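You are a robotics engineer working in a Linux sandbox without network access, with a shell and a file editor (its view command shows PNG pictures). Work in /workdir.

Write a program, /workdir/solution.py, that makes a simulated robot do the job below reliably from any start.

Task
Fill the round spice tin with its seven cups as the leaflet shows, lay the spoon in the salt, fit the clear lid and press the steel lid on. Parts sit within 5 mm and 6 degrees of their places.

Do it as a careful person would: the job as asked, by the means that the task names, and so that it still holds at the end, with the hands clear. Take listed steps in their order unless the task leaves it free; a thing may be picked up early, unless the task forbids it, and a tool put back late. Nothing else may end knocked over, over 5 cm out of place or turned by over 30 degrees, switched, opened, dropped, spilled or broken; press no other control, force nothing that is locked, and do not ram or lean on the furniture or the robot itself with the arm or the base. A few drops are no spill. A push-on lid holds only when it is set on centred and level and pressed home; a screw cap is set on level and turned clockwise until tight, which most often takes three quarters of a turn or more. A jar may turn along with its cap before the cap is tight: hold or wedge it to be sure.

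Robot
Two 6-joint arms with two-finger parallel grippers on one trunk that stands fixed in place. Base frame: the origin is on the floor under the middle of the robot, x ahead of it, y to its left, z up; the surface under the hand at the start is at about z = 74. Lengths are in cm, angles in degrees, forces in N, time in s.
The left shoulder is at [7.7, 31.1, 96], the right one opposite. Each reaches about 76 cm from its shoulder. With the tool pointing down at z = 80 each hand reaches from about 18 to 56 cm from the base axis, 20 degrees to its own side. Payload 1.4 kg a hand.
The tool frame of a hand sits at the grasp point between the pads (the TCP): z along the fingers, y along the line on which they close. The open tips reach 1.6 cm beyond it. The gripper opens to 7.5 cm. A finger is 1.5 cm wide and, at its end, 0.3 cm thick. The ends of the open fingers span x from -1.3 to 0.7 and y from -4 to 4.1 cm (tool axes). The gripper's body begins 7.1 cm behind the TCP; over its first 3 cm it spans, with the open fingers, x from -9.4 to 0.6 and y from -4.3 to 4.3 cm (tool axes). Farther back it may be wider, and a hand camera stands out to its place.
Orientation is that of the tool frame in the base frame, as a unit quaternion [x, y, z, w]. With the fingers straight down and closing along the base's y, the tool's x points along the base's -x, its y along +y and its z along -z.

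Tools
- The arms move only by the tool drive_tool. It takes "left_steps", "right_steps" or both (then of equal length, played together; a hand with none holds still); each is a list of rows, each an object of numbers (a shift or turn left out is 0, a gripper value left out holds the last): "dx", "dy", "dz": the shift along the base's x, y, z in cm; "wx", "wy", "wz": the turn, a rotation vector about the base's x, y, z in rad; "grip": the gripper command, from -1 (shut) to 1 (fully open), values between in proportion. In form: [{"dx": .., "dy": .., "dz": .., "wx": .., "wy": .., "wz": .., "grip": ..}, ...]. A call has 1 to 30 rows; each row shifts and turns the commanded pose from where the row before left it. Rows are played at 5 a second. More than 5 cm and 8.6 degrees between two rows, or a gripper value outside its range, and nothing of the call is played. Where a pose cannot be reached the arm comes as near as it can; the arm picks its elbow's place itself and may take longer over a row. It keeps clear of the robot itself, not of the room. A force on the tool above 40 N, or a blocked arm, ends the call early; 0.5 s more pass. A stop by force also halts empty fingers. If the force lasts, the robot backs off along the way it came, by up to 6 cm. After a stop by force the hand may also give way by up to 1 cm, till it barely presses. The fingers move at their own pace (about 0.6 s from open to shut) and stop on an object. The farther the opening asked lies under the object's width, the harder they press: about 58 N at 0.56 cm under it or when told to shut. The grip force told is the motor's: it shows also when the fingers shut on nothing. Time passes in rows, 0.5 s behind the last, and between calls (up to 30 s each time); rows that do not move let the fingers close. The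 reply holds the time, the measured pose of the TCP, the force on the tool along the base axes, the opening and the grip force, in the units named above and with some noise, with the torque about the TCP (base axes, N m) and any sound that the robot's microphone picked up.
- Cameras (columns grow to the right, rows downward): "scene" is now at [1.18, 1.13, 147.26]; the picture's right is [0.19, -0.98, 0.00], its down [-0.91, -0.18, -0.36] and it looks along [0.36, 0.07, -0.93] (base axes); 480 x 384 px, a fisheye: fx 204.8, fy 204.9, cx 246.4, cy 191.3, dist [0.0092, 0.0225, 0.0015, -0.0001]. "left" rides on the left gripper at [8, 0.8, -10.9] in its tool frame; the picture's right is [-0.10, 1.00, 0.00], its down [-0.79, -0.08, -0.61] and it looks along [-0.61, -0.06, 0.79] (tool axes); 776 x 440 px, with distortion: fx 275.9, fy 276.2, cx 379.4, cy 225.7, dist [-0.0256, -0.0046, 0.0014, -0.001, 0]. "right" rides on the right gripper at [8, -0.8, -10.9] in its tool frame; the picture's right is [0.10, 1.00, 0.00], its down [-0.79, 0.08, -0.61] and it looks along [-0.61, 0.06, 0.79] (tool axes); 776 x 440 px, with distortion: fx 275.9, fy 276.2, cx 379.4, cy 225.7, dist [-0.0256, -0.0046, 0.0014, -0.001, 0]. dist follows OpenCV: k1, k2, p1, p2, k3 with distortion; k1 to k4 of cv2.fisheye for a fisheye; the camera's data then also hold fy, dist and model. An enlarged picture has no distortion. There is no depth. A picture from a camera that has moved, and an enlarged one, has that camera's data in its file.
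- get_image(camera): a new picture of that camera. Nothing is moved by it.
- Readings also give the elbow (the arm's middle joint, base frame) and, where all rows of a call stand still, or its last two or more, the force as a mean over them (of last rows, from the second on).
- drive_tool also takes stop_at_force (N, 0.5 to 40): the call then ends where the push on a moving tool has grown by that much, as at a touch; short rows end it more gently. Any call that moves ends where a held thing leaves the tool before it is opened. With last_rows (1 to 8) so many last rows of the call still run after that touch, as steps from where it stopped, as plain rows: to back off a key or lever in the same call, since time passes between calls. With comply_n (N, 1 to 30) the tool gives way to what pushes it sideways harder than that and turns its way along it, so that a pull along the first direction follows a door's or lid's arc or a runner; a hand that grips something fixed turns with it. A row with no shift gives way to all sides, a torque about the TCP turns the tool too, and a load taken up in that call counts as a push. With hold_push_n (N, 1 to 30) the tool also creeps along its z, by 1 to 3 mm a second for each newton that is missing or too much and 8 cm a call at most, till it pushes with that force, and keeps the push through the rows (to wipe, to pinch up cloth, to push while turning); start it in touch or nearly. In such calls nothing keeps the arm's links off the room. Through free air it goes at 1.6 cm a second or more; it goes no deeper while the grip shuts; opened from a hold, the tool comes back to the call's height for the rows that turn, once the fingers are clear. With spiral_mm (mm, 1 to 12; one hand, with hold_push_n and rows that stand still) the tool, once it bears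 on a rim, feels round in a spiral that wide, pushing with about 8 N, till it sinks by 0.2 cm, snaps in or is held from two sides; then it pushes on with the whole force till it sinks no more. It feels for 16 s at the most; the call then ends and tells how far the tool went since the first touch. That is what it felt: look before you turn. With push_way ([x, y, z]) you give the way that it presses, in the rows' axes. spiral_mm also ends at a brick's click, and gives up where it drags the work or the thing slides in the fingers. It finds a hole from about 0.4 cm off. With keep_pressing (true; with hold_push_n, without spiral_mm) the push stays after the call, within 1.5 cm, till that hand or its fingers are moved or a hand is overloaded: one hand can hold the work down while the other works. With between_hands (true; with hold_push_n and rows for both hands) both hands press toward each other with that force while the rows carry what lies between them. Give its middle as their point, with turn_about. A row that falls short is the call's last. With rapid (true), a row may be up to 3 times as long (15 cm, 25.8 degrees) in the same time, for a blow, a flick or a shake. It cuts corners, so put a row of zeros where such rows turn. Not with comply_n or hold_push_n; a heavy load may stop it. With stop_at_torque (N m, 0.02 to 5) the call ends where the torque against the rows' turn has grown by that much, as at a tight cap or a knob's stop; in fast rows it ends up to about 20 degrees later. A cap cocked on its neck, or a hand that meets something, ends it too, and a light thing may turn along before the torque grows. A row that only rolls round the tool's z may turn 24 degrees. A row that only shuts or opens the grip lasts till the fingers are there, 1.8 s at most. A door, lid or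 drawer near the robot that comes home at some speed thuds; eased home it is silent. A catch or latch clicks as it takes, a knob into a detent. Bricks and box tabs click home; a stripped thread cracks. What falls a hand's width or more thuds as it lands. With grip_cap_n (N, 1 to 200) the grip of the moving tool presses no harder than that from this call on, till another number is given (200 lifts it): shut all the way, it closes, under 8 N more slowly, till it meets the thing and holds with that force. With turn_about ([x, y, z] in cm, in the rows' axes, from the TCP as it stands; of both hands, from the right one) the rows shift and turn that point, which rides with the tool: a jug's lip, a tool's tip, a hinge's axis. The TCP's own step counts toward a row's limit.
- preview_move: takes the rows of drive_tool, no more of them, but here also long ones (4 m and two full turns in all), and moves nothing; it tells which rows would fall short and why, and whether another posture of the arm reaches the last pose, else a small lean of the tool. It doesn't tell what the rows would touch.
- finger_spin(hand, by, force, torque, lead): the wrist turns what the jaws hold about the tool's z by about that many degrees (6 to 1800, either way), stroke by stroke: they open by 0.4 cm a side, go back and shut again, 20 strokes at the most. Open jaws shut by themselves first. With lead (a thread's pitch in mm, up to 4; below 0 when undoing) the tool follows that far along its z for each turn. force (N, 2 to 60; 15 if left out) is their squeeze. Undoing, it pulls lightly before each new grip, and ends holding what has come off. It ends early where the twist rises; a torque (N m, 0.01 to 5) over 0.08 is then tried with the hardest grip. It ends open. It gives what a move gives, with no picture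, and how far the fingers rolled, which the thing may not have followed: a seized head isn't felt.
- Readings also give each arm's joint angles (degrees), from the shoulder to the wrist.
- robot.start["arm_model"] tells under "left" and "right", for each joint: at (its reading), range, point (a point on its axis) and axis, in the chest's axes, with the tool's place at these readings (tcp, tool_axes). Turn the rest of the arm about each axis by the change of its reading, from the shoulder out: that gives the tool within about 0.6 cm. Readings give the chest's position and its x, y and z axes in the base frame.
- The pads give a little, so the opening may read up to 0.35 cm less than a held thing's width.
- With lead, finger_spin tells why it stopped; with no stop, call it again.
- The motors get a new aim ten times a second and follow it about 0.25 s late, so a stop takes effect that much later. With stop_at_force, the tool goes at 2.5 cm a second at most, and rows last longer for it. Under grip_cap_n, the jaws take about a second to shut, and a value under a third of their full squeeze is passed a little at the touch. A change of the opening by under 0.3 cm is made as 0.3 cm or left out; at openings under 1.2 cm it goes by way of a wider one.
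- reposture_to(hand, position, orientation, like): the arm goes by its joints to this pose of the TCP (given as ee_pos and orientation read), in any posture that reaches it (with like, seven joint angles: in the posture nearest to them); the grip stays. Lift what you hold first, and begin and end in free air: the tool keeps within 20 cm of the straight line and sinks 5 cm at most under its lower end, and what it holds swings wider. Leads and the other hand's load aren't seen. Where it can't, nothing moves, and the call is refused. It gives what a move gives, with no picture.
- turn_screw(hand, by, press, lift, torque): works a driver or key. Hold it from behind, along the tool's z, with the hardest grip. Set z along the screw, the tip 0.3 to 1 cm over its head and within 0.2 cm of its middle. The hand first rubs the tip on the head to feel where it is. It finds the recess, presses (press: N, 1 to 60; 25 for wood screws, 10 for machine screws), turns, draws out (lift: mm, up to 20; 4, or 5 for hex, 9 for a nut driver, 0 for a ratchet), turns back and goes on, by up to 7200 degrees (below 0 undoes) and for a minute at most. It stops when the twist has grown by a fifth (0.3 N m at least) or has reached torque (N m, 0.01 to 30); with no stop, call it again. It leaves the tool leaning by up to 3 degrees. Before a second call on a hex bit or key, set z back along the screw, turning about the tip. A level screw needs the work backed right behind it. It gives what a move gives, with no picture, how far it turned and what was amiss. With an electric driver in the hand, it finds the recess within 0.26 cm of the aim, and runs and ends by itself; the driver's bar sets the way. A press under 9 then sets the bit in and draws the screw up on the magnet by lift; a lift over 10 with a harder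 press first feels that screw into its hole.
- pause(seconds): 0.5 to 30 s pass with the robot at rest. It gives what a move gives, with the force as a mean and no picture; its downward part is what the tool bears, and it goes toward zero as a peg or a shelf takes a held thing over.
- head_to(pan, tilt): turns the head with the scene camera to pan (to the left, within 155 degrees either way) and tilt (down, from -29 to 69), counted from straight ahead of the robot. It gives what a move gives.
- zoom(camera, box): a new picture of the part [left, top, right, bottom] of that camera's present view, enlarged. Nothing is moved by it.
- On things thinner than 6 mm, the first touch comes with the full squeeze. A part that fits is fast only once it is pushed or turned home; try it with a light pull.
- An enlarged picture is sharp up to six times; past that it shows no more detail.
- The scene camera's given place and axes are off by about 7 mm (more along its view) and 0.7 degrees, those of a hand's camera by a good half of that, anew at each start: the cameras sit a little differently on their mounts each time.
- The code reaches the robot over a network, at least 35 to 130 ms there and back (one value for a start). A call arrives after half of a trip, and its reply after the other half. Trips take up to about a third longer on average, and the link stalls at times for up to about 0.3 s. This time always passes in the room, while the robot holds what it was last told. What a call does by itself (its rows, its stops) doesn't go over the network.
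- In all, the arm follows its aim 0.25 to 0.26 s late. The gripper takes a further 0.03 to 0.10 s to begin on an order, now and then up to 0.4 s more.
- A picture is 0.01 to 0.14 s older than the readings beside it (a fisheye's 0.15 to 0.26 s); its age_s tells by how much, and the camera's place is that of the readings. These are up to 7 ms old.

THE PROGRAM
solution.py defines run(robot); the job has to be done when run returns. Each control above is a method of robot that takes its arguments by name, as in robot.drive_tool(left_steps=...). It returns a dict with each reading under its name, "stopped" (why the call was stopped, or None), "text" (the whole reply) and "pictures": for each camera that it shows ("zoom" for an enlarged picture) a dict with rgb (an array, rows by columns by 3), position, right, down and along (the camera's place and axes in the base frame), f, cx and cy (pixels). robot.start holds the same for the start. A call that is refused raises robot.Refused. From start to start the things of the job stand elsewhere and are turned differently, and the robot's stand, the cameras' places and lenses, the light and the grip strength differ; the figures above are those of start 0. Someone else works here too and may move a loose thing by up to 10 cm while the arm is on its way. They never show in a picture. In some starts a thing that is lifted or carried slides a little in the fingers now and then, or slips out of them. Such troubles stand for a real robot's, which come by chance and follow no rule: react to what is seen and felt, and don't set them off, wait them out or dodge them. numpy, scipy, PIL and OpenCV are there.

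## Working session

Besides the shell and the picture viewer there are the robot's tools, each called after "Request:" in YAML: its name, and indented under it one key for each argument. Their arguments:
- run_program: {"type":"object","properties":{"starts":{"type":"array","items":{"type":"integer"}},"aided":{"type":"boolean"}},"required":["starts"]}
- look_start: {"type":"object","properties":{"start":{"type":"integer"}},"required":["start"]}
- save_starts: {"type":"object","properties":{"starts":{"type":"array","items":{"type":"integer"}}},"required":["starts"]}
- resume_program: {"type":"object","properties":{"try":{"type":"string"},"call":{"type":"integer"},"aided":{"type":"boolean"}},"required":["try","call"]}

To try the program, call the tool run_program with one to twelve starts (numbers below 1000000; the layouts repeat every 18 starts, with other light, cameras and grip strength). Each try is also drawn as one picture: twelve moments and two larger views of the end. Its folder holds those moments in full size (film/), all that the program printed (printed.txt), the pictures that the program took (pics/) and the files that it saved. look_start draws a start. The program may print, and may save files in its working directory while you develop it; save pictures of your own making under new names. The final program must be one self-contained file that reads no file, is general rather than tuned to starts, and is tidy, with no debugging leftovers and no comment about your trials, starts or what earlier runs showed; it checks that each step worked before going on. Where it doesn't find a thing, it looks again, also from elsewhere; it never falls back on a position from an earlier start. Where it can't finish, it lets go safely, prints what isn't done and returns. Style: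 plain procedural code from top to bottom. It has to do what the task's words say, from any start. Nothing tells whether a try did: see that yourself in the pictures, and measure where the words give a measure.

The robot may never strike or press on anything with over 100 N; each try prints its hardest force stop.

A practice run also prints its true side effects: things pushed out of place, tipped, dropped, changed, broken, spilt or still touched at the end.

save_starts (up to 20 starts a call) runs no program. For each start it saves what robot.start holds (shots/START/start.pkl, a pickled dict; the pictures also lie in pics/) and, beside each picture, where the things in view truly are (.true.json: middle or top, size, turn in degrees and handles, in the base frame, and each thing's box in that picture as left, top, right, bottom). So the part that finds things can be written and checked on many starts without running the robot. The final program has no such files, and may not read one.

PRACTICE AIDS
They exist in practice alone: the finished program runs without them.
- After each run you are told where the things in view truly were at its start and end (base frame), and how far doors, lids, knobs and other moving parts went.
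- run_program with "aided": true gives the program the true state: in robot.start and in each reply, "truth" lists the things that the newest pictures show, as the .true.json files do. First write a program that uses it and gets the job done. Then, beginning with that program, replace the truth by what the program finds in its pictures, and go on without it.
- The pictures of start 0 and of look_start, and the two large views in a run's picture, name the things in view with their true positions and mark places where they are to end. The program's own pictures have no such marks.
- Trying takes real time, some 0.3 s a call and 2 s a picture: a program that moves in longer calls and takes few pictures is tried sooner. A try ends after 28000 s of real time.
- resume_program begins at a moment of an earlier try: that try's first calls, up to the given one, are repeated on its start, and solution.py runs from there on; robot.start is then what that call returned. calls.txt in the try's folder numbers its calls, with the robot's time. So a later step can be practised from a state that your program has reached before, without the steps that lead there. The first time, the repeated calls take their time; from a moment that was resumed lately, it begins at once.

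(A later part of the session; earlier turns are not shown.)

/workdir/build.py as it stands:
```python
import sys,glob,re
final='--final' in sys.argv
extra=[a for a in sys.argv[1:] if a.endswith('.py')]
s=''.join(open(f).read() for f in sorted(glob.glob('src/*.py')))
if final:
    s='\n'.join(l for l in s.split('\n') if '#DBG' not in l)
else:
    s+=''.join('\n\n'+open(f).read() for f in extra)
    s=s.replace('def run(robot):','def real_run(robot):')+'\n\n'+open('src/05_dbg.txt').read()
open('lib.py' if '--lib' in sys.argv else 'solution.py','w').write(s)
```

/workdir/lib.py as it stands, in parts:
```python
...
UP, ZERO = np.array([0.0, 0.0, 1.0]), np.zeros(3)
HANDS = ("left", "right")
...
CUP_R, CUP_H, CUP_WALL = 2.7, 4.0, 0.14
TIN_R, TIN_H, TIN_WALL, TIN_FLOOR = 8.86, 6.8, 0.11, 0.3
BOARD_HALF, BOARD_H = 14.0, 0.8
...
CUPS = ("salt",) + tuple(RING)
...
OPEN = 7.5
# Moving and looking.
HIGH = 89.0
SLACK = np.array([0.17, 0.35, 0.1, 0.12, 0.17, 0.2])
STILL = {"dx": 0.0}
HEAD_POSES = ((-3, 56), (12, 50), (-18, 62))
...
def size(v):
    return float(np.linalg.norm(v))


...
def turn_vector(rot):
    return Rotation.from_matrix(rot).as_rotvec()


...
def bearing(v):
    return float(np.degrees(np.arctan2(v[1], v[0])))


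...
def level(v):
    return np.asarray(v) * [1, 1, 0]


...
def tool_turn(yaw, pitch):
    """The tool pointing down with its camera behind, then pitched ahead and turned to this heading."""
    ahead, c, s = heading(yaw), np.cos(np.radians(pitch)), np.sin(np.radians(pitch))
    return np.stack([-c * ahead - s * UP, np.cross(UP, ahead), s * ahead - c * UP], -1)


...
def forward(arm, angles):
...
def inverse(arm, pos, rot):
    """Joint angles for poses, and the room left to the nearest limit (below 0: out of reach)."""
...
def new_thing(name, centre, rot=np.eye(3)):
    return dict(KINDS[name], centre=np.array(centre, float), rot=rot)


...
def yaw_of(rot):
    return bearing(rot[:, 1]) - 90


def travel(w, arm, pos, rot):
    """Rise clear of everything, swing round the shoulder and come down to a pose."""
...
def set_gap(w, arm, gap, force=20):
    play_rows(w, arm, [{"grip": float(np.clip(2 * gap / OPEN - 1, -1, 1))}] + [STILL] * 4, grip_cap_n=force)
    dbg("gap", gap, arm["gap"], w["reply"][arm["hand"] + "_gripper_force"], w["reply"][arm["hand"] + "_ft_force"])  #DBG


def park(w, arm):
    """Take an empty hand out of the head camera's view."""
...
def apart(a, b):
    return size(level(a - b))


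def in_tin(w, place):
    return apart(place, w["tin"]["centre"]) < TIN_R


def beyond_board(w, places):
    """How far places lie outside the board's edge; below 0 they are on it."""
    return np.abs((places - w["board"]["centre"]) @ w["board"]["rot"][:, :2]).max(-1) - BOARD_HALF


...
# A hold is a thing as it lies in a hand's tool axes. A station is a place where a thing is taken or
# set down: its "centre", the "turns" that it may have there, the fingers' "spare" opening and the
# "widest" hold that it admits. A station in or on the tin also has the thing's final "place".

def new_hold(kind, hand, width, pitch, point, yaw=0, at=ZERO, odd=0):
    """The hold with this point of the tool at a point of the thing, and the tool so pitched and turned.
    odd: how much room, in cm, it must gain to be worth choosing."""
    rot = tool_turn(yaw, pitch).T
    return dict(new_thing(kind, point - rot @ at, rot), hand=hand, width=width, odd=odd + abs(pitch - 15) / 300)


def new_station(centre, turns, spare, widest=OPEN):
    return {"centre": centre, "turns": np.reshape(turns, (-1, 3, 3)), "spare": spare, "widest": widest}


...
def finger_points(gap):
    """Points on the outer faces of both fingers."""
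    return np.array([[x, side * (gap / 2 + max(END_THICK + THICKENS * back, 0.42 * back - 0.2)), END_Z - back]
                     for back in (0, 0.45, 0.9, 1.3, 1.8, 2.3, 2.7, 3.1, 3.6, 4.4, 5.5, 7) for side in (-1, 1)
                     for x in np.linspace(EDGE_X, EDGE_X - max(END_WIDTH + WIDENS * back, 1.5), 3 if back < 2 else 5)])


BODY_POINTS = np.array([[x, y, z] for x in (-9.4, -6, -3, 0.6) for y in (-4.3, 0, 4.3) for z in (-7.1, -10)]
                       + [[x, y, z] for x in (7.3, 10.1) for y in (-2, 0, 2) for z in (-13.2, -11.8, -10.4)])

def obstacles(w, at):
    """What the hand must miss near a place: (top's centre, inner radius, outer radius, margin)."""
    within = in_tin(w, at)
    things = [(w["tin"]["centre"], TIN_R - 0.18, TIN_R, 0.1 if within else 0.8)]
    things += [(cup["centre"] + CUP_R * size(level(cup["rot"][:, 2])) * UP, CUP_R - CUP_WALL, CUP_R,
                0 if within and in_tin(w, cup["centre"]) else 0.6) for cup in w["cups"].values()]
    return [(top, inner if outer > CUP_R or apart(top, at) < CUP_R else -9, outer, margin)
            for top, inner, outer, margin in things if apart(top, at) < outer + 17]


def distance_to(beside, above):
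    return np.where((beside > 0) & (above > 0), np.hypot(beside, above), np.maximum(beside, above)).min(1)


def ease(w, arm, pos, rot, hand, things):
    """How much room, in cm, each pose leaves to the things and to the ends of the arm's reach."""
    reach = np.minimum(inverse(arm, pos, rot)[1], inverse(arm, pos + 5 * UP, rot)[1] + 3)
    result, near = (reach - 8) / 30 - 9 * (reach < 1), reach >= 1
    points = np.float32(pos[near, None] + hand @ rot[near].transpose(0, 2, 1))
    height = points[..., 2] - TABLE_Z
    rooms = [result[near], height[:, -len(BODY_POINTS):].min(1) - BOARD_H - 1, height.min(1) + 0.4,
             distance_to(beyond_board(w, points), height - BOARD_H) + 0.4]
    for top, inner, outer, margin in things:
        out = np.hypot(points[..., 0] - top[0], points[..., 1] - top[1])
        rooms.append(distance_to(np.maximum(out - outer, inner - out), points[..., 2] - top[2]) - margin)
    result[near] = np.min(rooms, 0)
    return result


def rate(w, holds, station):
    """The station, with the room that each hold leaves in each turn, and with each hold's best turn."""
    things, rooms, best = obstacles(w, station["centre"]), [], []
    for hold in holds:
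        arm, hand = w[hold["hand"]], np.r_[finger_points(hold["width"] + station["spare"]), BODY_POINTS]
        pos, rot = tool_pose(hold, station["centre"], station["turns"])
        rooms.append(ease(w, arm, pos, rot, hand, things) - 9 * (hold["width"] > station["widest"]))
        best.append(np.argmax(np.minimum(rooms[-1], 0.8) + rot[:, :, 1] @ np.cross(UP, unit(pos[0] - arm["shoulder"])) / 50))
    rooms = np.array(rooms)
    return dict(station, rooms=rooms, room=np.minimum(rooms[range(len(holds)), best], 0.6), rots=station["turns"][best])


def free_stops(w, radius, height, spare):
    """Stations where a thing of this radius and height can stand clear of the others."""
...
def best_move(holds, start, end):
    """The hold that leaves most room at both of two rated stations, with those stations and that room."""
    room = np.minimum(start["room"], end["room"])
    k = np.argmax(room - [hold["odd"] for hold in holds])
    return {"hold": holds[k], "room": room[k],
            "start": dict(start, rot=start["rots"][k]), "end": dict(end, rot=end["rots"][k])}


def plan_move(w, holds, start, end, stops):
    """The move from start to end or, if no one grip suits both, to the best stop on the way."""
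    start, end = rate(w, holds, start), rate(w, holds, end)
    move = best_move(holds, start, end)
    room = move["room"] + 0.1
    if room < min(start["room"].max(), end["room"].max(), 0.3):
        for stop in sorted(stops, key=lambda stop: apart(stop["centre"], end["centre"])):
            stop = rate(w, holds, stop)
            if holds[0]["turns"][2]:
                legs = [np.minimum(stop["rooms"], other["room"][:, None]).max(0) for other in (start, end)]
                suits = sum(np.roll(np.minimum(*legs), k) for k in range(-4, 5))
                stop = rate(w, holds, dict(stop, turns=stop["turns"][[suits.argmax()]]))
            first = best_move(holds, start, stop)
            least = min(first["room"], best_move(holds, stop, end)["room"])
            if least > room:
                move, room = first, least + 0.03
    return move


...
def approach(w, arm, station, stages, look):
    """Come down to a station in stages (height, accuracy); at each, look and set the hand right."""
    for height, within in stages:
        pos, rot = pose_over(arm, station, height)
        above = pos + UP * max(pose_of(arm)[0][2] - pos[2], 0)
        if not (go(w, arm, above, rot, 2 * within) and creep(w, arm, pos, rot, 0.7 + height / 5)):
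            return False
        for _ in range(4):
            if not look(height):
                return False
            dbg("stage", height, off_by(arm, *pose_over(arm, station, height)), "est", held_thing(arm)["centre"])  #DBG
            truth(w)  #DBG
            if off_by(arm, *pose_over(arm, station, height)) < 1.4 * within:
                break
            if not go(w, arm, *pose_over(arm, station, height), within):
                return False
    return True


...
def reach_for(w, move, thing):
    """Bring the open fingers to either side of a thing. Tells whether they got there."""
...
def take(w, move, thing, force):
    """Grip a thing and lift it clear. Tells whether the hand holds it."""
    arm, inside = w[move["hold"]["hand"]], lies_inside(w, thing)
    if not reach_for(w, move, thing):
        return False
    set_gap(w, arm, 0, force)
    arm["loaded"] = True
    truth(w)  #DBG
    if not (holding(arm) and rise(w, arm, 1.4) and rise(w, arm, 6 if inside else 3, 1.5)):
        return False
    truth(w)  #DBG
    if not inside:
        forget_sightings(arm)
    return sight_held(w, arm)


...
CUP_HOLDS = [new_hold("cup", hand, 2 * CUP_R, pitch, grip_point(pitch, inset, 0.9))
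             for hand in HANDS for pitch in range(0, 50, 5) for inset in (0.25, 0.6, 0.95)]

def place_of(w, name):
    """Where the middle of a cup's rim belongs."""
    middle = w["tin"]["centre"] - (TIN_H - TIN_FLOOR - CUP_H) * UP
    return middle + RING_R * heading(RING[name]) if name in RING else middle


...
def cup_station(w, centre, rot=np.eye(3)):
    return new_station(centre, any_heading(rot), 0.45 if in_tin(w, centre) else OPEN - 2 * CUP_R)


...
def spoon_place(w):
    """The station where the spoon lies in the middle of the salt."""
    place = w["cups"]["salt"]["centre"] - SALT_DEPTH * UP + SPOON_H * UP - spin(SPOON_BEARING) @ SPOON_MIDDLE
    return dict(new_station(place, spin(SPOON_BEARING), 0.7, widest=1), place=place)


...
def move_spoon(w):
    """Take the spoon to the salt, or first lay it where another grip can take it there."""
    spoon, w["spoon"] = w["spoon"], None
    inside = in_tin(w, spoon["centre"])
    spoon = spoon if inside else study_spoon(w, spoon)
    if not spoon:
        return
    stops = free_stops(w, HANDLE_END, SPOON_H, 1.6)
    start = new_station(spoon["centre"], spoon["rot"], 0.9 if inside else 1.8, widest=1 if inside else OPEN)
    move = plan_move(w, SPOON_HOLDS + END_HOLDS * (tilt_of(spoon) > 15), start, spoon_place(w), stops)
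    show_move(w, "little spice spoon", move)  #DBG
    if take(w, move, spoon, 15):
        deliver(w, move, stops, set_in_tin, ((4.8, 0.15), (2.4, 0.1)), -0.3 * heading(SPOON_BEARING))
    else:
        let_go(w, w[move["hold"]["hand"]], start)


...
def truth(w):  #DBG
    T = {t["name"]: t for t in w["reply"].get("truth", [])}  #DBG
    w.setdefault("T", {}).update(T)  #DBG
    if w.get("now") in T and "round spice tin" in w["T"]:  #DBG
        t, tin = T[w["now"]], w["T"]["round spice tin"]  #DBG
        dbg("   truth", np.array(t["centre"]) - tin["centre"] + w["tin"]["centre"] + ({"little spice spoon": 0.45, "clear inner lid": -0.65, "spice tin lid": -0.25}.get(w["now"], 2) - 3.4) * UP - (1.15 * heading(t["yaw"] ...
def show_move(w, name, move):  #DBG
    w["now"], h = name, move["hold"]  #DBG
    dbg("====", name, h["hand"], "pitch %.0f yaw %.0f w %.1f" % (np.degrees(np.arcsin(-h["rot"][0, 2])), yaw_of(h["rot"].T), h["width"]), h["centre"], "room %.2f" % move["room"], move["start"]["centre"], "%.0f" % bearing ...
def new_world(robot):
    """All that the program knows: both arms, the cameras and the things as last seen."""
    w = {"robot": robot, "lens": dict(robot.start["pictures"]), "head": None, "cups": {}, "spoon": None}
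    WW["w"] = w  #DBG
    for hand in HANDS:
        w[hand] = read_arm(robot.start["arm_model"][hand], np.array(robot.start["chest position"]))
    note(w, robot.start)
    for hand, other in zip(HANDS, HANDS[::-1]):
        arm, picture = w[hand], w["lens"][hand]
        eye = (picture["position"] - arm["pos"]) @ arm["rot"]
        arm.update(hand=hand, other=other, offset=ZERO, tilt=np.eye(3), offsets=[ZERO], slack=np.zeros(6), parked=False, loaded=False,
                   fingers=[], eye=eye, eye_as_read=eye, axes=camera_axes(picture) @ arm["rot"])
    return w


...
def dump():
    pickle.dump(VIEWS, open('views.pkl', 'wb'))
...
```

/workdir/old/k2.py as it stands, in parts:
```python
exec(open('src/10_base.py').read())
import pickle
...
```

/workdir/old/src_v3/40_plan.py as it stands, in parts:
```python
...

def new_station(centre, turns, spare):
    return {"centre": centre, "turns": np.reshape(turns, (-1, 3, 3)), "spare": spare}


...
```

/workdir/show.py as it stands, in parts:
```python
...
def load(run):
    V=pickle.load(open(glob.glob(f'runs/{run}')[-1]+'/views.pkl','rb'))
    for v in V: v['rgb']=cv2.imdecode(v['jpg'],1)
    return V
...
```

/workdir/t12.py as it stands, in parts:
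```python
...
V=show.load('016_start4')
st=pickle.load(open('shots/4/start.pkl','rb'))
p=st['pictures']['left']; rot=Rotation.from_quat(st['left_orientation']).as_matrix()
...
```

View /tmp/a.png

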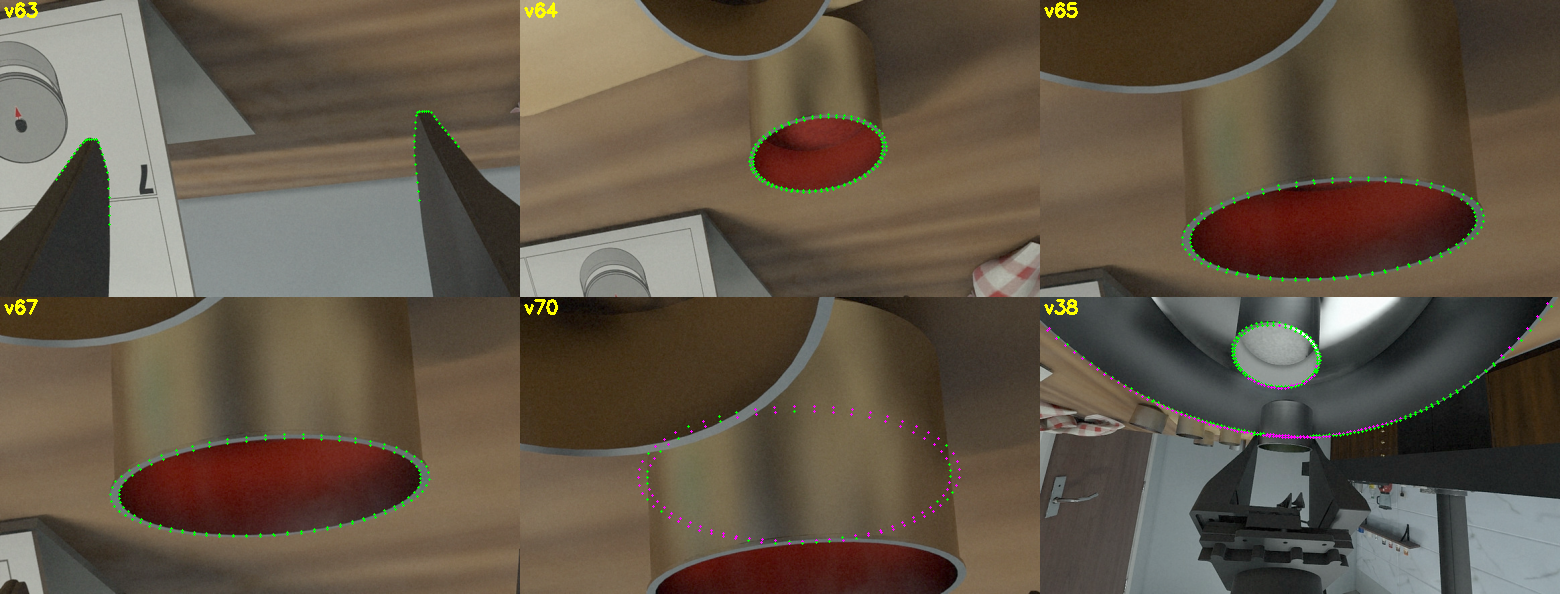

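```bash
cd /workdir && cat > x7.py <<'E'
def run(robot):
    w = new_world(robot)
    rng = np.random.default_rng(0)
    out = []
    for hand in HANDS[::-1]:
        for h in HANDS: park(w, w[h])
        arm = w[hand]; side = np.sign(arm["shoulder"][1])
        travel(w, arm, np.array([40, 0, 92.]), tool_turn(-40 * side, 15))
        todo = [(np.array([24.4, -22.5 * side, 80.]), tool_turn(-71 * side, 20)), (np.array([26.3, -22.1 * side, 80.]), tool_turn(-70 * side, 20))]
        while len(todo) < (220 if hand == "right" else 120):
            p = np.array([rng.uniform(16, 46), rng.uniform(-35, 40) * -side, rng.uniform(76, 81)])
            r = tool_turn(bearing(p - arm["shoulder"]) + rng.uniform(-110, 110), rng.uniform(-20, 55))
            if inverse(arm, p, r)[1] > 6: todo.append((p, r))
        for p, r in todo:
            turnv = turn_vector(r @ arm["rot"].T)
            d = p - arm["pos"]
            rows = [dict(zip(("dx", "dy", "dz", "wx", "wy", "wz"), map(float, [d[0], d[1], d[2] + 6, *turnv]))), {"dz": -6.0}]
            try: text = robot.preview_move(**{hand + "_steps": rows})["text"]
            except robot.Refused as e: text = "REFUSED " + str(e)
            out.append((hand, p, r, text))
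    pickle.dump(out, open("prev.pkl", "wb"))
    print(out[0][3][:500])
E
python3 build.py x7.py
```

```text
(no output)
```

Request:
run_program:
  starts: [22]

```text
start 22: the program ran to its end; ended at 86 s after 353 calls; force stops 0; side effects: none; picture: runs/019_start22/film.png
truly, at the start (base frame, cm): round spice tin middle [43.5, -7.0, 77.4], turned -90.0 degrees; salt cup middle [25.2, 21.7, 76.6], turned 74.0 degrees; turmeric cup middle [49.9, 37.2, 76.5], turned -21.0 degrees; chilli cup middle [56.2, 28.6, 76.4], turned -114.0 degrees; fennel cup middle [49.0, 12.5, 76.8], turned -90.0 degrees; mustard cup middle [30.2, 32.1, 76.8], turned -147.0 degrees; coriander cup middle [38.8, 21.2, 76.8], turned 44.0 degrees; cumin cup middle [57.4, 14.9, 76.0], turned -79.0 degrees; little spice spoon middle [30.2, 6.4, 75.0], turned -117.0 degrees; clear inner lid middle [30.8, -51.6, 75.5], turned 17.0 degrees; spice tin lid middle [44.8, -28.9, 76.1], turned 94.0 degrees; square beech board middle [40.0, 21.5, 74.4], turned -90.0 degrees; grey drying mat middle [40.7, -37.8, 74.2], turned -86.0 degrees; spice tin leaflet middle [73.7, -8.1, 87.3], turned -90.0 degrees
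truly, at the end (base frame, cm): round spice tin middle [43.5, -7.0, 77.4], turned -90.0 degrees; salt cup middle [25.2, 21.7, 76.6], turned 74.0 degrees; turmeric cup middle [49.9, 37.2, 76.5], turned -21.0 degrees; chilli cup middle [56.2, 28.6, 76.4], turned -114.0 degrees; fennel cup middle [49.0, 12.5, 76.8], turned -90.0 degrees; mustard cup middle [30.2, 32.1, 76.8], turned -147.0 degrees; coriander cup middle [38.8, 21.2, 76.8], turned 44.0 degrees; cumin cup middle [57.4, 14.9, 76.0], turned -79.0 degrees; little spice spoon middle [30.2, 6.4, 75.0], turned -117.0 degrees; clear inner lid middle [30.8, -51.6, 75.5], turned 17.0 degrees; spice tin lid middle [44.8, -28.9, 76.1], turned 94.0 degrees; square beech board middle [40.0, 21.5, 74.4], turned -90.0 degrees; spice tin leaflet middle [73.7, -8.1, 87.3], turned -90.0 degrees; grey drying mat middle [40.7, -37.8, 74.2], turned -86.0 degrees
every row is in reach
```

```bash
cd /workdir && python3 - <<'E'
import pickle,numpy as np,re,collections
from lib import *
o=pickle.load(open('runs/019_start22/prev.pkl','rb'))
class R: pass
r=R(); r.start=pickle.load(open('shots/4/start.pkl','rb')); w=new_world(r)
print(collections.Counter(re.sub(r'[\d.]+','#',t)[:150] for h,p,r_,t in o).most_common(8))
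for h,p,r_,t in o[:2]+[x for x in o if x[3]!='every row is in reach'][:25]:
    print(h,p,'yaw %.0f'%yaw_of(r_),inverse(w[h],p,r_)[0].round(0),'%.0f'%inverse(w[h],p,r_)[1],t[:140].replace('\n','|'))
print(w['right']['range'],w['right']['upper'],w['right']['fore'],w['right']['wrist'],w['right']['shoulder'])
E
```

```text
[('every row is in reach', 251), ("right hand would fall short: row #, # (row #: the arm would meet the robot's body; short by # cm and # degrees; no clear posture reaches the last pose", 32), ("right hand would fall short: row # (row #: the arm would meet the robot's body; short by # cm and # degrees; no clear posture reaches the last pose fr", 25), ("left hand would fall short: row #, # (row #: the arm would meet the robot's body; short by # cm and # degrees; no clear posture reaches the last pose ", 19), ("left hand would fall short: row # (row #: the arm would meet the robot's body; short by # cm and # degrees; no clear posture reaches the last pose fro", 9), ('right hand would fall short: row # (row #: joint # at its end (# is at the shoulder); short by # cm and # degrees; another posture of the arm reaches ', 1), ("right hand would fall short: row #, # (row #: the arm would meet the robot's body; short by # cm and # degrees; another posture of the arm reaches the", 1), ("right hand would fall short: row # (row #: the arm would meet the robot's body; short by # cm and # degrees; another posture of the arm reaches the la", 1)]
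right [24.4 22.5 80. ] yaw 71 [71. 67. 41. 52. 90. -0.] 9 every row is in reach
right [26.3 22.1 80. ] yaw 70 [69. 69. 38. 53. 90. -1.] 7 every row is in reach
right [16.3  -7.62 76.39] yaw -261 [ 70.  23. 132.  24.  90. -29.] 43 right hand would fall short: row 1, 2 (row 1: the arm would meet the robot's body; short by 5.5 cm and 13.0 degrees; no clear posture reache
right [21.01 -5.33 80.55] yaw 72 [ 57.   8. 141.   9.  84. -14.] 34 right hand would fall short: row 2 (row 2: the arm would meet the robot's body; short by 4.5 cm and 0.0 degrees; no clear posture reaches th
right [ 25.59 -20.94  79.36] yaw -42 [ 31.   2. 150.  22. 112.  72.] 25 right hand would fall short: row 2 (row 2: the arm would meet the robot's body; short by 0.5 cm and 0.0 degrees; no clear posture reaches th
right [21.32 -5.89 76.31] yaw -253 [ 68.  38. 112.  41.  98. -39.] 47 right hand would fall short: row 1, 2 (row 1: the arm would meet the robot's body; short by 2.3 cm and 8.0 degrees; no clear posture reaches
right [21.13 -5.62 79.77] yaw 45 [ 60.   9. 143.   5.  96.  14.] 32 right hand would fall short: row 2 (row 2: the arm would meet the robot's body; short by 4.0 cm and 0.0 degrees; no clear posture reaches th
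right [19.82 19.46 77.4 ] yaw 6 [ 84.  58.  71.  39. 133.  73.] 38 right hand would fall short: row 1, 2 (row 1: the arm would meet the robot's body; short by 2.9 cm and 4.0 degrees; no clear posture reaches
right [16.36 18.47 79.58] yaw -250 [ 76.  47.  82.  29.  76. -32.] 54 right hand would fall short: row 1, 2 (row 1: the arm would meet the robot's body; short by 5.7 cm and 13.0 degrees; no clear posture reache
right [16.54  8.5  76.96] yaw -181 [ 86.  41. 103.  35. 102. -94.] 24 right hand would fall short: row 1, 2 (row 1: the arm would meet the robot's body; short by 6.4 cm and 35.0 degrees; no clear posture reache
right [26.83  8.27 78.64] yaw 30 [ 64.  35. 106.  15. 105.  32.] 69 right hand would fall short: row 2 (row 2: the arm would meet the robot's body; short by 2.4 cm and 0.0 degrees; no clear posture reaches th
right [27.49  7.43 80.93] yaw 44 [ 64.  25. 126. -12. 103.  14.] 49 right hand would fall short: row 2 (row 2: the arm would meet the robot's body; short by 3.3 cm and 0.0 degrees; no clear posture reaches th
right [24.88  8.08 76.72] yaw -43 [ 63.  46.  88.  49. 102. 106.] 12 right hand would fall short: row 2 (row 2: the arm would meet the robot's body; short by 0.9 cm and 0.0 degrees; no clear posture reaches th
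right [21.98 -2.58 78.56] yaw -7 [ 72.  22. 130.  20. 128.  77.] 41 right hand would fall short: row 2 (row 2: the arm would meet the robot's body; short by 4.9 cm and 0.0 degrees; no clear posture reaches th
right [29.44 -4.5  77.53] yaw -12 [ 54.  26. 124.  17. 116.  62.] 51 right hand would fall short: row 2 (row 2: the arm would meet the robot's body; short by 3.3 cm and 0.0 degrees; no clear posture reaches th
right [18.29  5.07 76.83] yaw -222 [ 83.  50.  88.  52. 105. -54.] 36 right hand would fall short: row 1, 2 (row 1: the arm would meet the robot's body; short by 5.3 cm and 23.0 degrees; no clear posture reache
right [16.19 19.09 79.38] yaw -247 [ 75.  45.  87.  22.  71. -34.] 61 right hand would fall short: row 1, 2 (row 1: the arm would meet the robot's body; short by 5.9 cm and 14.0 degrees; no clear posture reache
right [28.63 -6.62 76.59] yaw 30 [ 48.  21. 138.  -4.  98.  16.] 37 right hand would fall short: row 2 (row 2: the arm would meet the robot's body; short by 3.4 cm and 0.0 degrees; no clear posture reaches th
right [27.32 18.14 77.15] yaw -12 [ 73.  69.  47.  61. 126.  84.] 13 right hand would fall short: row 2 (row 2: the arm would meet the robot's body; short by 5.7 cm and 0.0 degrees; no clear posture reaches th
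right [20.92 16.7  77.78] yaw -196 [  65.   65.   53.   69.   54. -101.] 17 right hand would fall short: row 2 (row 2: the arm would meet the robot's body; short by 0.4 cm and 0.0 degrees; no clear posture reaches th
right [30.83  0.44 80.11] yaw -21 [ 63.  34. 107.  33. 134.  82.] 36 right hand would fall short: row 2 (row 2: the arm would meet the robot's body; short by 4.3 cm and 0.0 degrees; no clear posture reaches th
right [26.98 -6.43 77.22] yaw 3 [ 47.  26. 123.  22.  98.  43.] 52 right hand would fall short: row 2 (row 2: the arm would meet the robot's body; short by 0.4 cm and 0.0 degrees; no clear posture reaches th
right [16.83 14.95 77.1 ] yaw -267 [ 73.  37. 115.  -9.  77. -16.] 60 right hand would fall short: row 1, 2 (row 1: the arm would meet the robot's body; short by 5.5 cm and 11.0 degrees; no clear posture reache
right [18.62 20.29 80.3 ] yaw -198 [ 75.  68.  39.  73.  72. -87.] 7 right hand would fall short: row 1, 2 (row 1: the arm would meet the robot's body; short by 0.7 cm and 3.0 degrees; no clear posture reaches
right [ 20.6  -18.08  78.27] yaw -243 [ 26.   2. 154.  24.  61. -90.] 21 right hand would fall short: row 1, 2 (row 1: the arm would meet the robot's body; short by 0.7 cm and 2.0 degrees; no clear posture reaches
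right [19.73 11.22 77.36] yaw 46 [68. 64. 55. 67. 87. 22.] 20 right hand would fall short: row 1, 2 (row 1: the arm would meet the robot's body; short by 0.6 cm and 1.0 degrees; no clear posture reaches
right [18.26 -6.54 77.63] yaw 78 [ 60.   8. 154.  -9.  81. -16.] 21 right hand would fall short: row 1, 2 (row 1: the arm would meet the robot's body; short by 3.3 cm and 6.0 degrees; no clear posture reaches
[[-148.  173.]
 [ -88.  118.]
 [   2.  175.]
 [ -88.   88.]
 [   2.  178.]
 [-118.  118.]] 26.399888257339274 25.219770022742082 [ -4.4   -0.   -16.63] [  6.   -29.98  96.  ]
```

```bash
cd /workdir && cat > t23.py <<'E'
import pickle,numpy as np,re,collections
from lib import *
o=pickle.load(open('runs/019_start22/prev.pkl','rb'))
class R: pass
r=R(); r.start=pickle.load(open('shots/4/start.pkl','rb')); w=new_world(r)
def pts(h,p,r_):
    q=inverse(w[h],p,r_)[0]; _,_,P=forward(w[h],q); s=np.array([1,1 if h=='right' else -1,1])
    return dict(elb=P[2]*s,j4=P[3]*s,wr=(p+r_@w[h]['wrist'])*s,cam=(p+r_@[8.7,0,-11.8])*s,body=(p+r_@[-9.4,0,-8.5])*s,tcp=p*s)
if __name__=='__main__':
  for h,p,r_,t in o:
    m=re.search(r"row 2 \(row 2: the arm would meet the robot's body; short by ([\d.]+) cm and 0.0",t)
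    if m:
        P=pts(h,p+float(m.group(1))*UP,r_); print(h[0],' '.join('%s%s'%(k,v.round(0).astype(int)) for k,v in P.items()))
E
python3 t23.py
```

```text
r elb[  7 -28 122] j4[ 19 -10 109] wr[ 20  -8 102] cam[ 17 -17  92] body[23  0 97] tcp[21 -5 85]
r elb[  8 -29 122] j4[ 23 -20 104] wr[ 24 -19  97] cam[ 16 -12  87] body[ 29 -24  91] tcp[ 26 -21  80]
r elb[  7 -28 122] j4[ 18 -10 108] wr[ 19  -8 101] cam[ 12 -15  91] body[25 -2 95] tcp[21 -6 84]
r elb[ 13 -15 118] j4[ 22   4 105] wr[23  6 98] cam[15  2 87] body[31 10 93] tcp[27  8 81]
r elb[ 11 -20 121] j4[ 19  -3 105] wr[22  2 99] cam[17 -3 87] body[28  8 97] tcp[27  7 84]
r elb[ 16 -12 115] j4[ 26   8 102] wr[25  8 95] cam[17 16 87] body[30  3 88] tcp[25  8 78]
r elb[  9 -22 122] j4[ 15  -3 107] wr[15 -2 99] cam[ 8 -1 87] body[24 -3 96] tcp[22 -3 83]
r elb[ 13 -21 121] j4[ 24  -5 105] wr[25 -4 98] cam[16 -2 87] body[33 -5 93] tcp[29 -5 81]
r elb[ 12 -24 122] j4[ 23 -11 103] wr[26 -8 97] cam[ 17 -13  87] body[33 -4 92] tcp[29 -7 80]
r elb[ 14  -5 107] j4[ 21  19 106] wr[21 19 99] cam[14 21 87] body[30 18 95] tcp[27 18 83]
r elb[ 17  -7 107] j4[ 27  16 102] wr[27 15 94] cam[34 13 83] body[18 17 91] tcp[21 17 78]
r elb[ 13 -17 119] j4[ 23   3 107] wr[23  3 99] cam[17  6 87] body[32  0 97] tcp[31  0 84]
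r elb[ 15 -20 120] j4[ 27  -7 102] wr[28 -6 95] cam[16 -7 87] body[34 -6 88] tcp[27 -6 78]
r elb[  6 -30 122] j4[ 16 -14 105] wr[ 19 -10 100] cam[ 15 -14  87] body[26 -4 98] tcp[26 -5 85]
r elb[  3 -31 122] j4[ 22 -24 107] wr[ 22 -24 100] cam[ 25 -35  93] body[ 20 -18  93] tcp[ 22 -25  83]
r elb[ 11  -8 113] j4[ 17  15 105] wr[ 18  20 100] cam[14 15 87] body[24 26 97] tcp[23 25 84]
r elb[ 13 -10 115] j4[ 21  11 104] wr[22 14 97] cam[17  7 87] body[27 21 93] tcp[24 18 81]
r elb[  6 -30 122] j4[ 23 -26 104] wr[ 26 -26  97] cam[ 16 -29  87] body[ 33 -23  91] tcp[ 28 -25  80]
r elb[ 10 -25 122] j4[ 23 -12 105] wr[ 24 -11  97] cam[ 28 -22  90] body[21 -5 91] tcp[ 24 -12  80]
r elb[  5 -30 122] j4[ 22 -26 104] wr[ 25 -26  97] cam[ 15 -22  87] body[ 32 -29  92] tcp[ 28 -27  80]
r elb[  4 -34 122] j4[ 13 -14 108] wr[ 13 -12 101] cam[  5 -13  89] body[ 22 -12  96] tcp[ 19 -12  84]
r elb[ 16 -15 117] j4[ 27   3 103] wr[27  3 96] cam[32  0 83] body[20  8 93] tcp[20  8 81]
r elb[ 10  -8 113] j4[ 15  16 107] wr[ 15  16 100] cam[10 17 87] body[25 14 98] tcp[24 15 85]
r elb[ 13  -5 107] j4[ 21  19 105] wr[22 22 98] cam[15 16 87] body[27 28 93] tcp[25 25 81]
r elb[ 12 -21 121] j4[ 22  -5 104] wr[23 -3 97] cam[15 -9 87] body[29  1 91] tcp[25 -2 80]
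r elb[  8 -29 122] j4[ 24 -24 104] wr[ 24 -24  97] cam[ 12 -19  92] body[ 28 -26  88] tcp[ 19 -22  80]
l elb[ 13 -16 118] j4[ 22   4 106] wr[22  4 99] cam[30 -7 95] body[19  8 90] tcp[25 -1 82]
l elb[  5 -32 122] j4[ 16 -17 106] wr[ 19 -13 100] cam[ 14 -15  87] body[ 28 -10  98] tcp[ 27 -10  85]
l elb[ 13 -11 115] j4[ 20  11 104] wr[21 13 97] cam[13  6 87] body[27 18 91] tcp[23 15 80]
l elb[ 10 -19 120] j4[ 16   1 106] wr[16  1 99] cam[30 -2 98] body[14  2 89] tcp[25 -1 84]
l elb[ 13 -22 121] j4[ 25  -7 105] wr[25 -7 98] cam[15  2 95] body[28 -9 89] tcp[20 -2 82]
l elb[  8 -28 122] j4[ 23 -13 109] wr[ 23 -13 101] cam[11 -8 97] body[ 28 -15  93] tcp[ 18 -11  85]
l elb[  9 -16 120] j4[ 14   4 106] wr[15  5 99] cam[ 6  5 88] body[23  6 94] tcp[20  6 82]
l elb[ 10 -24 122] j4[ 20  -9 104] wr[23 -5 98] cam[ 16 -11  87] body[29  0 94] tcp[26 -2 81]
l elb[  9 -18 120] j4[ 15   2 106] wr[ 16   7 100] cam[12  4 87] body[24 11 98] tcp[24 11 86]
```

```bash
cd /workdir && cat > t24.py <<'E'
from t23 import *
D=[]
for h,p,r_,t in o:
    if t=='every row is in reach': D.append((p,r_,0))
    elif "robot's body" in t:
        m=re.search(r"row 2 \(row 2: the arm would meet the robot's body; short by ([\d.]+) cm and 0.0",t)
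        D.append((p+(max(float(m.group(1))-.3,0) if m else 0)*UP,r_,1))
        if m: D.append((p+(float(m.group(1))+.3)*UP,r_,0))
P=np.array([d[0] for d in D]);Rr=np.array([d[1] for d in D]);bad=np.array([d[2] for d in D])>0
hand=np.r_[finger_points(7.5),BODY_POINTS]
pts=P[:,None]+hand@Rr.transpose(0,2,1)
res=[]
for a in np.arange(8,24,.5):
  for b in np.arange(76,92,.5):
    d=distance_to(pts[...,0]-a,pts[...,2]-b)
    thr=d[bad].max(); res.append(((d[~bad]<thr).sum(),a,b,thr))
for x in sorted(res)[:5]: print(x,(~bad).sum())
_,a,b,thr=sorted(res)[0]
d=distance_to(pts[...,0]-a,pts[...,2]-b); print(np.sort(d[bad])[-25:].round(1)); print(np.sort(d[~bad])[:60].round(1))
for i in np.where(bad)[0][np.argsort(-d[bad])[:8]]: print(P[i],d[i].round(1),'cam',P[i]+Rr[i]@[8.7,0,-11.8],'body',P[i]+Rr[i]@[-9.4,0,-8.5])
E
python3 t24.py
```

```text
(np.int64(50), np.float64(15.0), np.float64(86.0), np.float64(2.0643318187621804)) 286
(np.int64(51), np.float64(14.5), np.float64(85.5), np.float64(2.638362442547728)) 286
(np.int64(51), np.float64(14.5), np.float64(86.0), np.float64(2.5634062028741784)) 286
(np.int64(51), np.float64(15.5), np.float64(86.5), np.float64(1.5595855029798429)) 286
(np.int64(51), np.float64(16.0), np.float64(87.0), np.float64(1.0595855029798429)) 286
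[-0.3 -0.3 -0.3 -0.2 -0.1  0.   0.   0.   0.   0.1  0.2  0.6  0.8  0.8  1.   1.1  1.1  1.1  1.1  1.1  1.2  1.3  1.4  1.8  2.1]
[-0.6 -0.6 -0.6 -0.4 -0.4 -0.4 -0.4 -0.4 -0.3 -0.3 -0.3 -0.2 -0.2 -0.2 -0.2 -0.1 -0.1 -0.1 -0.1 -0.   0.   0.   0.1  0.2  0.3  0.5  0.5  0.6  0.7  0.7  0.8  0.9  1.   1.   1.1  1.1  1.1  1.2  1.2  1.2  1.3  1.3  1.4
  1.5  1.6  1.6  1.7  1.7  1.7  1.9  2.1  2.2  2.2  2.2  2.2  2.2  2.2  2.2  2.4  2.4]
[20.92 16.7  77.88] 2.1 cam [34.35 12.75 82.22] body [18.49 17.41 90.3 ]
[ 23.35 -31.94  79.13] 1.8 cam [ 12.93 -32.84  89.39] body [ 31.25 -31.25  89.02]
[20.25  7.98 80.37] 1.4 cam [32.4   0.11 82.67] body [19.64  8.38 93.02]
[25.08  0.79 83.59] 1.3 cam [29.86  1.91 97.41] body [13.92 -1.84 89.  ]
[ 19.31 -22.    79.85] 1.2 cam [ 11.97 -18.55  92.07] body [ 28.19 -26.17  87.87]
[ 22.37 -25.24  82.23] 1.1 cam [ 25.33 -35.48  92.29] body [ 20.21 -17.81  92.26]
[19.93  2.49 81.83] 1.1 cam [14.64 -1.87 94.79] body [28.07  9.21 88.84]
[ 23.7  -11.99  80.  ] 1.1 cam [ 27.6  -22.43  89.53] body [21.17 -5.21 90.41]
```

```bash
cd /workdir && python3 - <<'E'
def sub(f,a,b):
    s=open(f).read(); assert s.count(a)==1,(f,a,s.count(a)); open(f,'w').write(s.replace(a,b))
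f='src/40_plan.py'
sub(f,'''def new_station(centre, turns, spare, widest=OPEN):
    return {"centre": centre, "turns": np.reshape(turns, (-1, 3, 3)), "spare": spare, "widest": widest}''','''def new_station(centre, turns, spare):
    return {"centre": centre, "turns": np.reshape(turns, (-1, 3, 3)), "spare": spare}''')
sub(f,'''the "turns" that it may have there, the fingers' "spare" opening and the
# "widest" hold that it admits. A station in or on the tin also has the thing's final "place".''','''the "turns" that it may have there and the fingers' "spare" opening.
# A station in or on the tin also has the thing's final "place".''')
sub(f,' - 9 * (hold["width"] > station["widest"]))',')')
s=open(f).read()
a=s.index('def obstacles'); b=s.index('def distance_to')
s=s[:a]+'''def obstacles(w, at):
    """What the hand must miss near a place: (top's centre, inner radius, outer radius, margin).
    A wall round the place counts as thick, so that no finger can straddle it."""
    within = in_tin(w, at)
    things = [(w["tin"]["centre"], TIN_R - 0.18, TIN_R, 0.1 if within else 0.8)]
    things += [(cup["centre"] + CUP_R * size(level(cup["rot"][:, 2])) * UP, CUP_R - CUP_WALL, CUP_R,
                0 if within and in_tin(w, cup["centre"]) else 0.6) for cup in w["cups"].values()]
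    return [(top, inner, outer + 1.5, margin) if apart(top, at) < outer else (top, -9, outer, margin)
            for top, inner, outer, margin in things if apart(top, at) < outer + 17]


'''+s[b:]
open(f,'w').write(s)
sub(f,'''             distance_to(beyond_board(w, points), height - BOARD_H) + 0.4]''','''             distance_to(beyond_board(w, points), height - BOARD_H) + 0.4,
             (distance_to(points[..., 0] - TRUNK_X, points[..., 2] - TRUNK_Z) - 2.5) / 3]''')
sub(f,'''"""How much room, in cm, each pose leaves to the things and to the ends of the arm's reach."""''','''"""How much room, in cm, each pose leaves to the things, the trunk and the ends of the arm's reach."""''')
sub(f,'''    start, end = rate(w, holds, start), rate(w, holds, end)
    move = best_move''','''    failed = [hold for hold, centre in w["failed"] if apart(centre, start["centre"]) < 1]
    holds = [hold for hold in holds if not any(
        hold["hand"] == bad["hand"] and size(hold["rot"] - bad["rot"]) < 0.3 for bad in failed)] or holds
    start, end = rate(w, holds, start), rate(w, holds, end)
    move = best_move''')
sub(f,'''    """The move from start to end or, if no one grip suits both, to the best stop on the way."""''','''    """The move from start to end or, if no one grip suits both, to the best stop on the way.
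    Grips like one that has failed at this start are left out."""''')
sub('src/10_base.py','HIGH = 89.0\n','HIGH = 89.0\nTRUNK_X, TRUNK_Z = 15.0, 86.0\n')
sub('src/90_run.py','"cups": {}, "spoon": None}','"cups": {}, "spoon": None,\n         "failed": []}')
sub('src/70_spoon.py',', 0.7, widest=1)',', 0.7)')
sub('src/70_spoon.py',', widest=1 if inside else OPEN)',')')
sub('src/60_cups.py','pitch in range(0, 50, 5)','pitch in range(0, 65, 5)')
sub(f,'odd=odd + abs(pitch - 15) / 300)','odd=odd + ((pitch - 15) / 80) ** 2)')
sub('src/50_handle.py','''    if not reach_for(w, move, thing):
        return False
    set_gap(w, arm, 0, force)''','''    w["failed"].append((move["hold"], thing["centre"]))
    if not reach_for(w, move, thing):
        return False
    set_gap(w, arm, 0, force)''')
sub('src/50_handle.py','''    truth(w)  #DBG
    if not inside:''','''    truth(w)  #DBG
    w["failed"] = []
    if not inside:''')
E
python3 build.py --lib; cat > t11.py <<'E'
from lib import *
import pickle,time,sys
from multiprocessing import Pool
def nm(m): h=m['hold']; return '%s%d %.2f'%(h['hand'][0],round(np.degrees(np.arcsin(-h['rot'][0,2]))),m['room'])
def job(a):
    s,w=a; w['failed']=[]; o=[]; t0=time.time()
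    for name in CUPS:
        cup=w['cups'].pop(name); p=[]
        for k in range(3):
            place=place_of(w,name)
            m=plan_move(w,CUP_HOLDS,cup_station(w,cup['centre'],cup['rot']),dict(cup_station(w,place+0.3*UP),place=place),free_stops(w,CUP_R,CUP_H,2))
            p.append(nm(m))
            if 'place' in m['end']: break
            cup=new_thing('cup',m['end']['centre'])
        w['cups'][name]=new_thing('cup',place); o.append('>'.join(p))
    return '%2d %s %s %.0fs'%(s,w['tin']['centre'][:2].round(0),' | '.join(o),time.time()-t0)
W={s%18:(s,w) for s,w in pickle.load(open('/tmp/worlds.pkl','rb'))}
print('\n'.join(Pool(2).map(job,[W[k] for k in sorted(W)])))
E
OMP_NUM_THREADS=1 python3 t11.py
```

```text
 0 [ 44. -12.] l30 0.60 | r30 0.60 | l25 0.60>r35 0.38 | r35 0.38 | l15 0.60>r35 0.37 | l15 0.60>r5 0.32 | l15 0.60>r10 0.20 9s
 1 [ 49. -13.] r25 0.60 | l30 0.59>r10 0.60 | l55 0.52>r35 0.38 | l15 0.60>r35 0.38 | l25 0.60>r35 0.37 | l15 0.60>r5 0.32 | l20 0.60>r10 0.20 9s
 2 [54. -2.] l30 0.60 | l25 0.60>l20 0.28 | l25 0.60>r35 0.31 | l40 0.25 | l45 -0.05 | l15 0.60>r10 0.13 | l15 0.03 5s
 3 [43. -2.] l15 0.60 | l10 0.60 | l35 0.38 | l35 0.38 | l35 0.38 | l0 0.30 | l10 0.20 1s
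 4 [43. -6.] r55 0.39 | l10 0.60 | l35 0.31 | l35 0.38 | l35 0.38 | l15 0.60>r5 0.32 | l10 0.20 3s
 5 [ 52. -12.] r15 0.60 | l30 0.60>r35 0.60 | l50 0.38>r35 0.38 | r35 0.38 | l50 0.58>r0 0.28 | l25 0.60>r5 0.32 | l25 0.60>r10 0.20 8s
 6 [ 51. -23.] r20 0.60 | r35 0.45 | l40 0.60>r35 0.38 | r35 0.38 | l50 0.55>r35 0.38 | r45 0.60>r5 0.32 | l40 0.60>r10 0.20 7s
 7 [ 50. -24.] r20 0.60 | l45 0.60>r10 0.60 | l50 0.57>r35 0.38 | r35 0.38 | l45 0.58>r35 0.38 | r40 0.60>r5 0.32 | l40 0.60>r10 0.20 8s
 9 [49. -7.] r15 0.60 | l40 0.60>r30 0.60 | l15 0.60>r35 0.38 | r35 0.38 | l35 0.60>r5 0.32 | l15 0.60>r5 0.32 | l15 0.60>r10 0.20 13s
10 [ 37. -13.] r15 0.60 | l10 0.60 | l35 0.22 | r35 0.38 | l35 0.38 | l15 0.60>r5 0.32 | l10 0.20 4s
11 [40. -7.] l15 0.60 | l20 0.28 | l35 0.38 | l35 0.38 | l35 0.38 | l30 0.24 | l10 0.20 1s
12 [ 39. -25.] r15 0.60 | r10 0.60 | r35 0.38 | r35 0.38 | r35 0.38 | l15 0.60>r5 0.32 | r10 0.20 3s
13 [ 54. -13.] l45 0.60 | l50 0.60>r35 0.53 | l25 0.60>r35 0.37 | r35 0.38 | l45 0.60>r25 0.12 | l25 0.60>r5 0.32 | l20 0.60>r10 0.20 9s
14 [ 50. -12.] r25 0.60 | r40 0.25 | l45 0.60>r35 0.38 | r35 0.38 | l40 0.60>r35 0.37 | l20 0.60>r5 0.32 | l15 0.60>r10 0.20 8s
15 [50. -9.] r30 0.60 | l30 0.60>r30 0.60 | l20 0.59>r35 0.38 | l40 0.25 | l40 0.60>r5 0.31 | l15 0.60>r5 0.32 | l15 0.60>r10 0.20 10s
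16 [43. -2.] l15 0.60 | l10 0.60 | l35 0.38 | l35 0.38 | l35 0.38 | l30 0.32 | l10 0.20 2s
17 [ 49. -17.] r25 0.60 | r35 0.54 | l35 0.60>r35 0.38 | r35 0.38 | l30 0.60>r35 0.38 | l30 0.60>r5 0.32 | l20 0.60>r10 0.20 8s
```

```bash
cd /workdir && cat > t25.py <<'E'
from lib import *
import pickle,itertools
w=pickle.load(open('/tmp/worlds.pkl','rb'))[0][1]
w['board']['centre']=np.array([40,60,74.8])
for tin in ((44,-12),(54.4,-2),(56,0),(54,-13),(37,-25)):
    w['tin']['centre']=np.array([*tin,80.8]); print(tin)
    for last in itertools.permutations(CUPS[4:]):
        w['cups']={n:new_thing('cup',place_of(w,n)) for n in CUPS[:4]}; o=[]
        for n in last:
            st=rate(w,CUP_HOLDS,cup_station(w,place_of(w,n)+.3*UP)); m=best_move(CUP_HOLDS,st,st)
            rs=[rate(w,[m['hold']],cup_station(w,place_of(w,n)+z*UP))['room'][0] for z in (.3,.7,1.1)]
            st=rate(w,CUP_HOLDS,cup_station(w,place_of(w,n)+1.0*UP))
            o.append('%s %s%d %s best@1 %.2f'%(n[:3],m['hold']['hand'][0],round(np.degrees(np.arcsin(-m['hold']['rot'][0,2]))),np.array(rs),st['room'].max())); w['cups'][n]=new_thing('cup',place_of(w,n))
        if last==CUPS[4:] or tin==(54.4,-2): print('  ',' | '.join(o))
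E
OMP_NUM_THREADS=1 python3 t25.py
```

```text
(44, -12)
   cum r35 [0.37 0.43 0.6 ] best@1 0.59 | cor r5 [0.32 0.32 0.42] best@1 0.52 | mus r10 [0.2  0.2  0.36] best@1 0.38
(54.4, -2)
   cum l40 [-0.13 -0.04  0.08] best@1 0.12 | cor r15 [0.13 0.13 0.37] best@1 0.45 | mus r10 [0.09 0.06 0.05] best@1 0.38
   cum l40 [-0.13 -0.04  0.08] best@1 0.12 | mus r15 [0.13 0.13 0.37] best@1 0.45 | cor r10 [0.09 0.07 0.05] best@1 0.38
   cor r15 [0.35 0.34 0.33] best@1 0.60 | cum l40 [-0.13 -0.04  0.08] best@1 0.12 | mus r10 [0.09 0.06 0.05] best@1 0.38
   cor r15 [0.35 0.34 0.33] best@1 0.60 | mus r10 [0.09 0.06 0.05] best@1 0.38 | cum l40 [-0.13 -0.04  0.08] best@1 0.12
   mus r15 [0.13 0.13 0.37] best@1 0.45 | cum l40 [-0.13 -0.04  0.08] best@1 0.12 | cor r10 [0.09 0.07 0.05] best@1 0.38
   mus r15 [0.13 0.13 0.37] best@1 0.45 | cor r15 [0.13 0.13 0.37] best@1 0.45 | cum l40 [-0.13 -0.04  0.08] best@1 0.12
(56, 0)
   cum l40 [-0.13 -0.04  0.08] best@1 0.09 | cor r20 [0.02 0.23 0.27] best@1 0.38 | mus l15 [-0.01 -0.04 -0.03] best@1 0.38
(54, -13)
   cum r25 [0.11 0.12 0.18] best@1 0.33 | cor r5 [0.32 0.32 0.42] best@1 0.45 | mus r10 [0.2  0.2  0.36] best@1 0.38
(37, -25)
   cum r35 [0.38 0.58 0.6 ] best@1 0.60 | cor r5 [0.32 0.32 0.42] best@1 0.52 | mus r10 [0.2  0.2  0.36] best@1 0.34
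```

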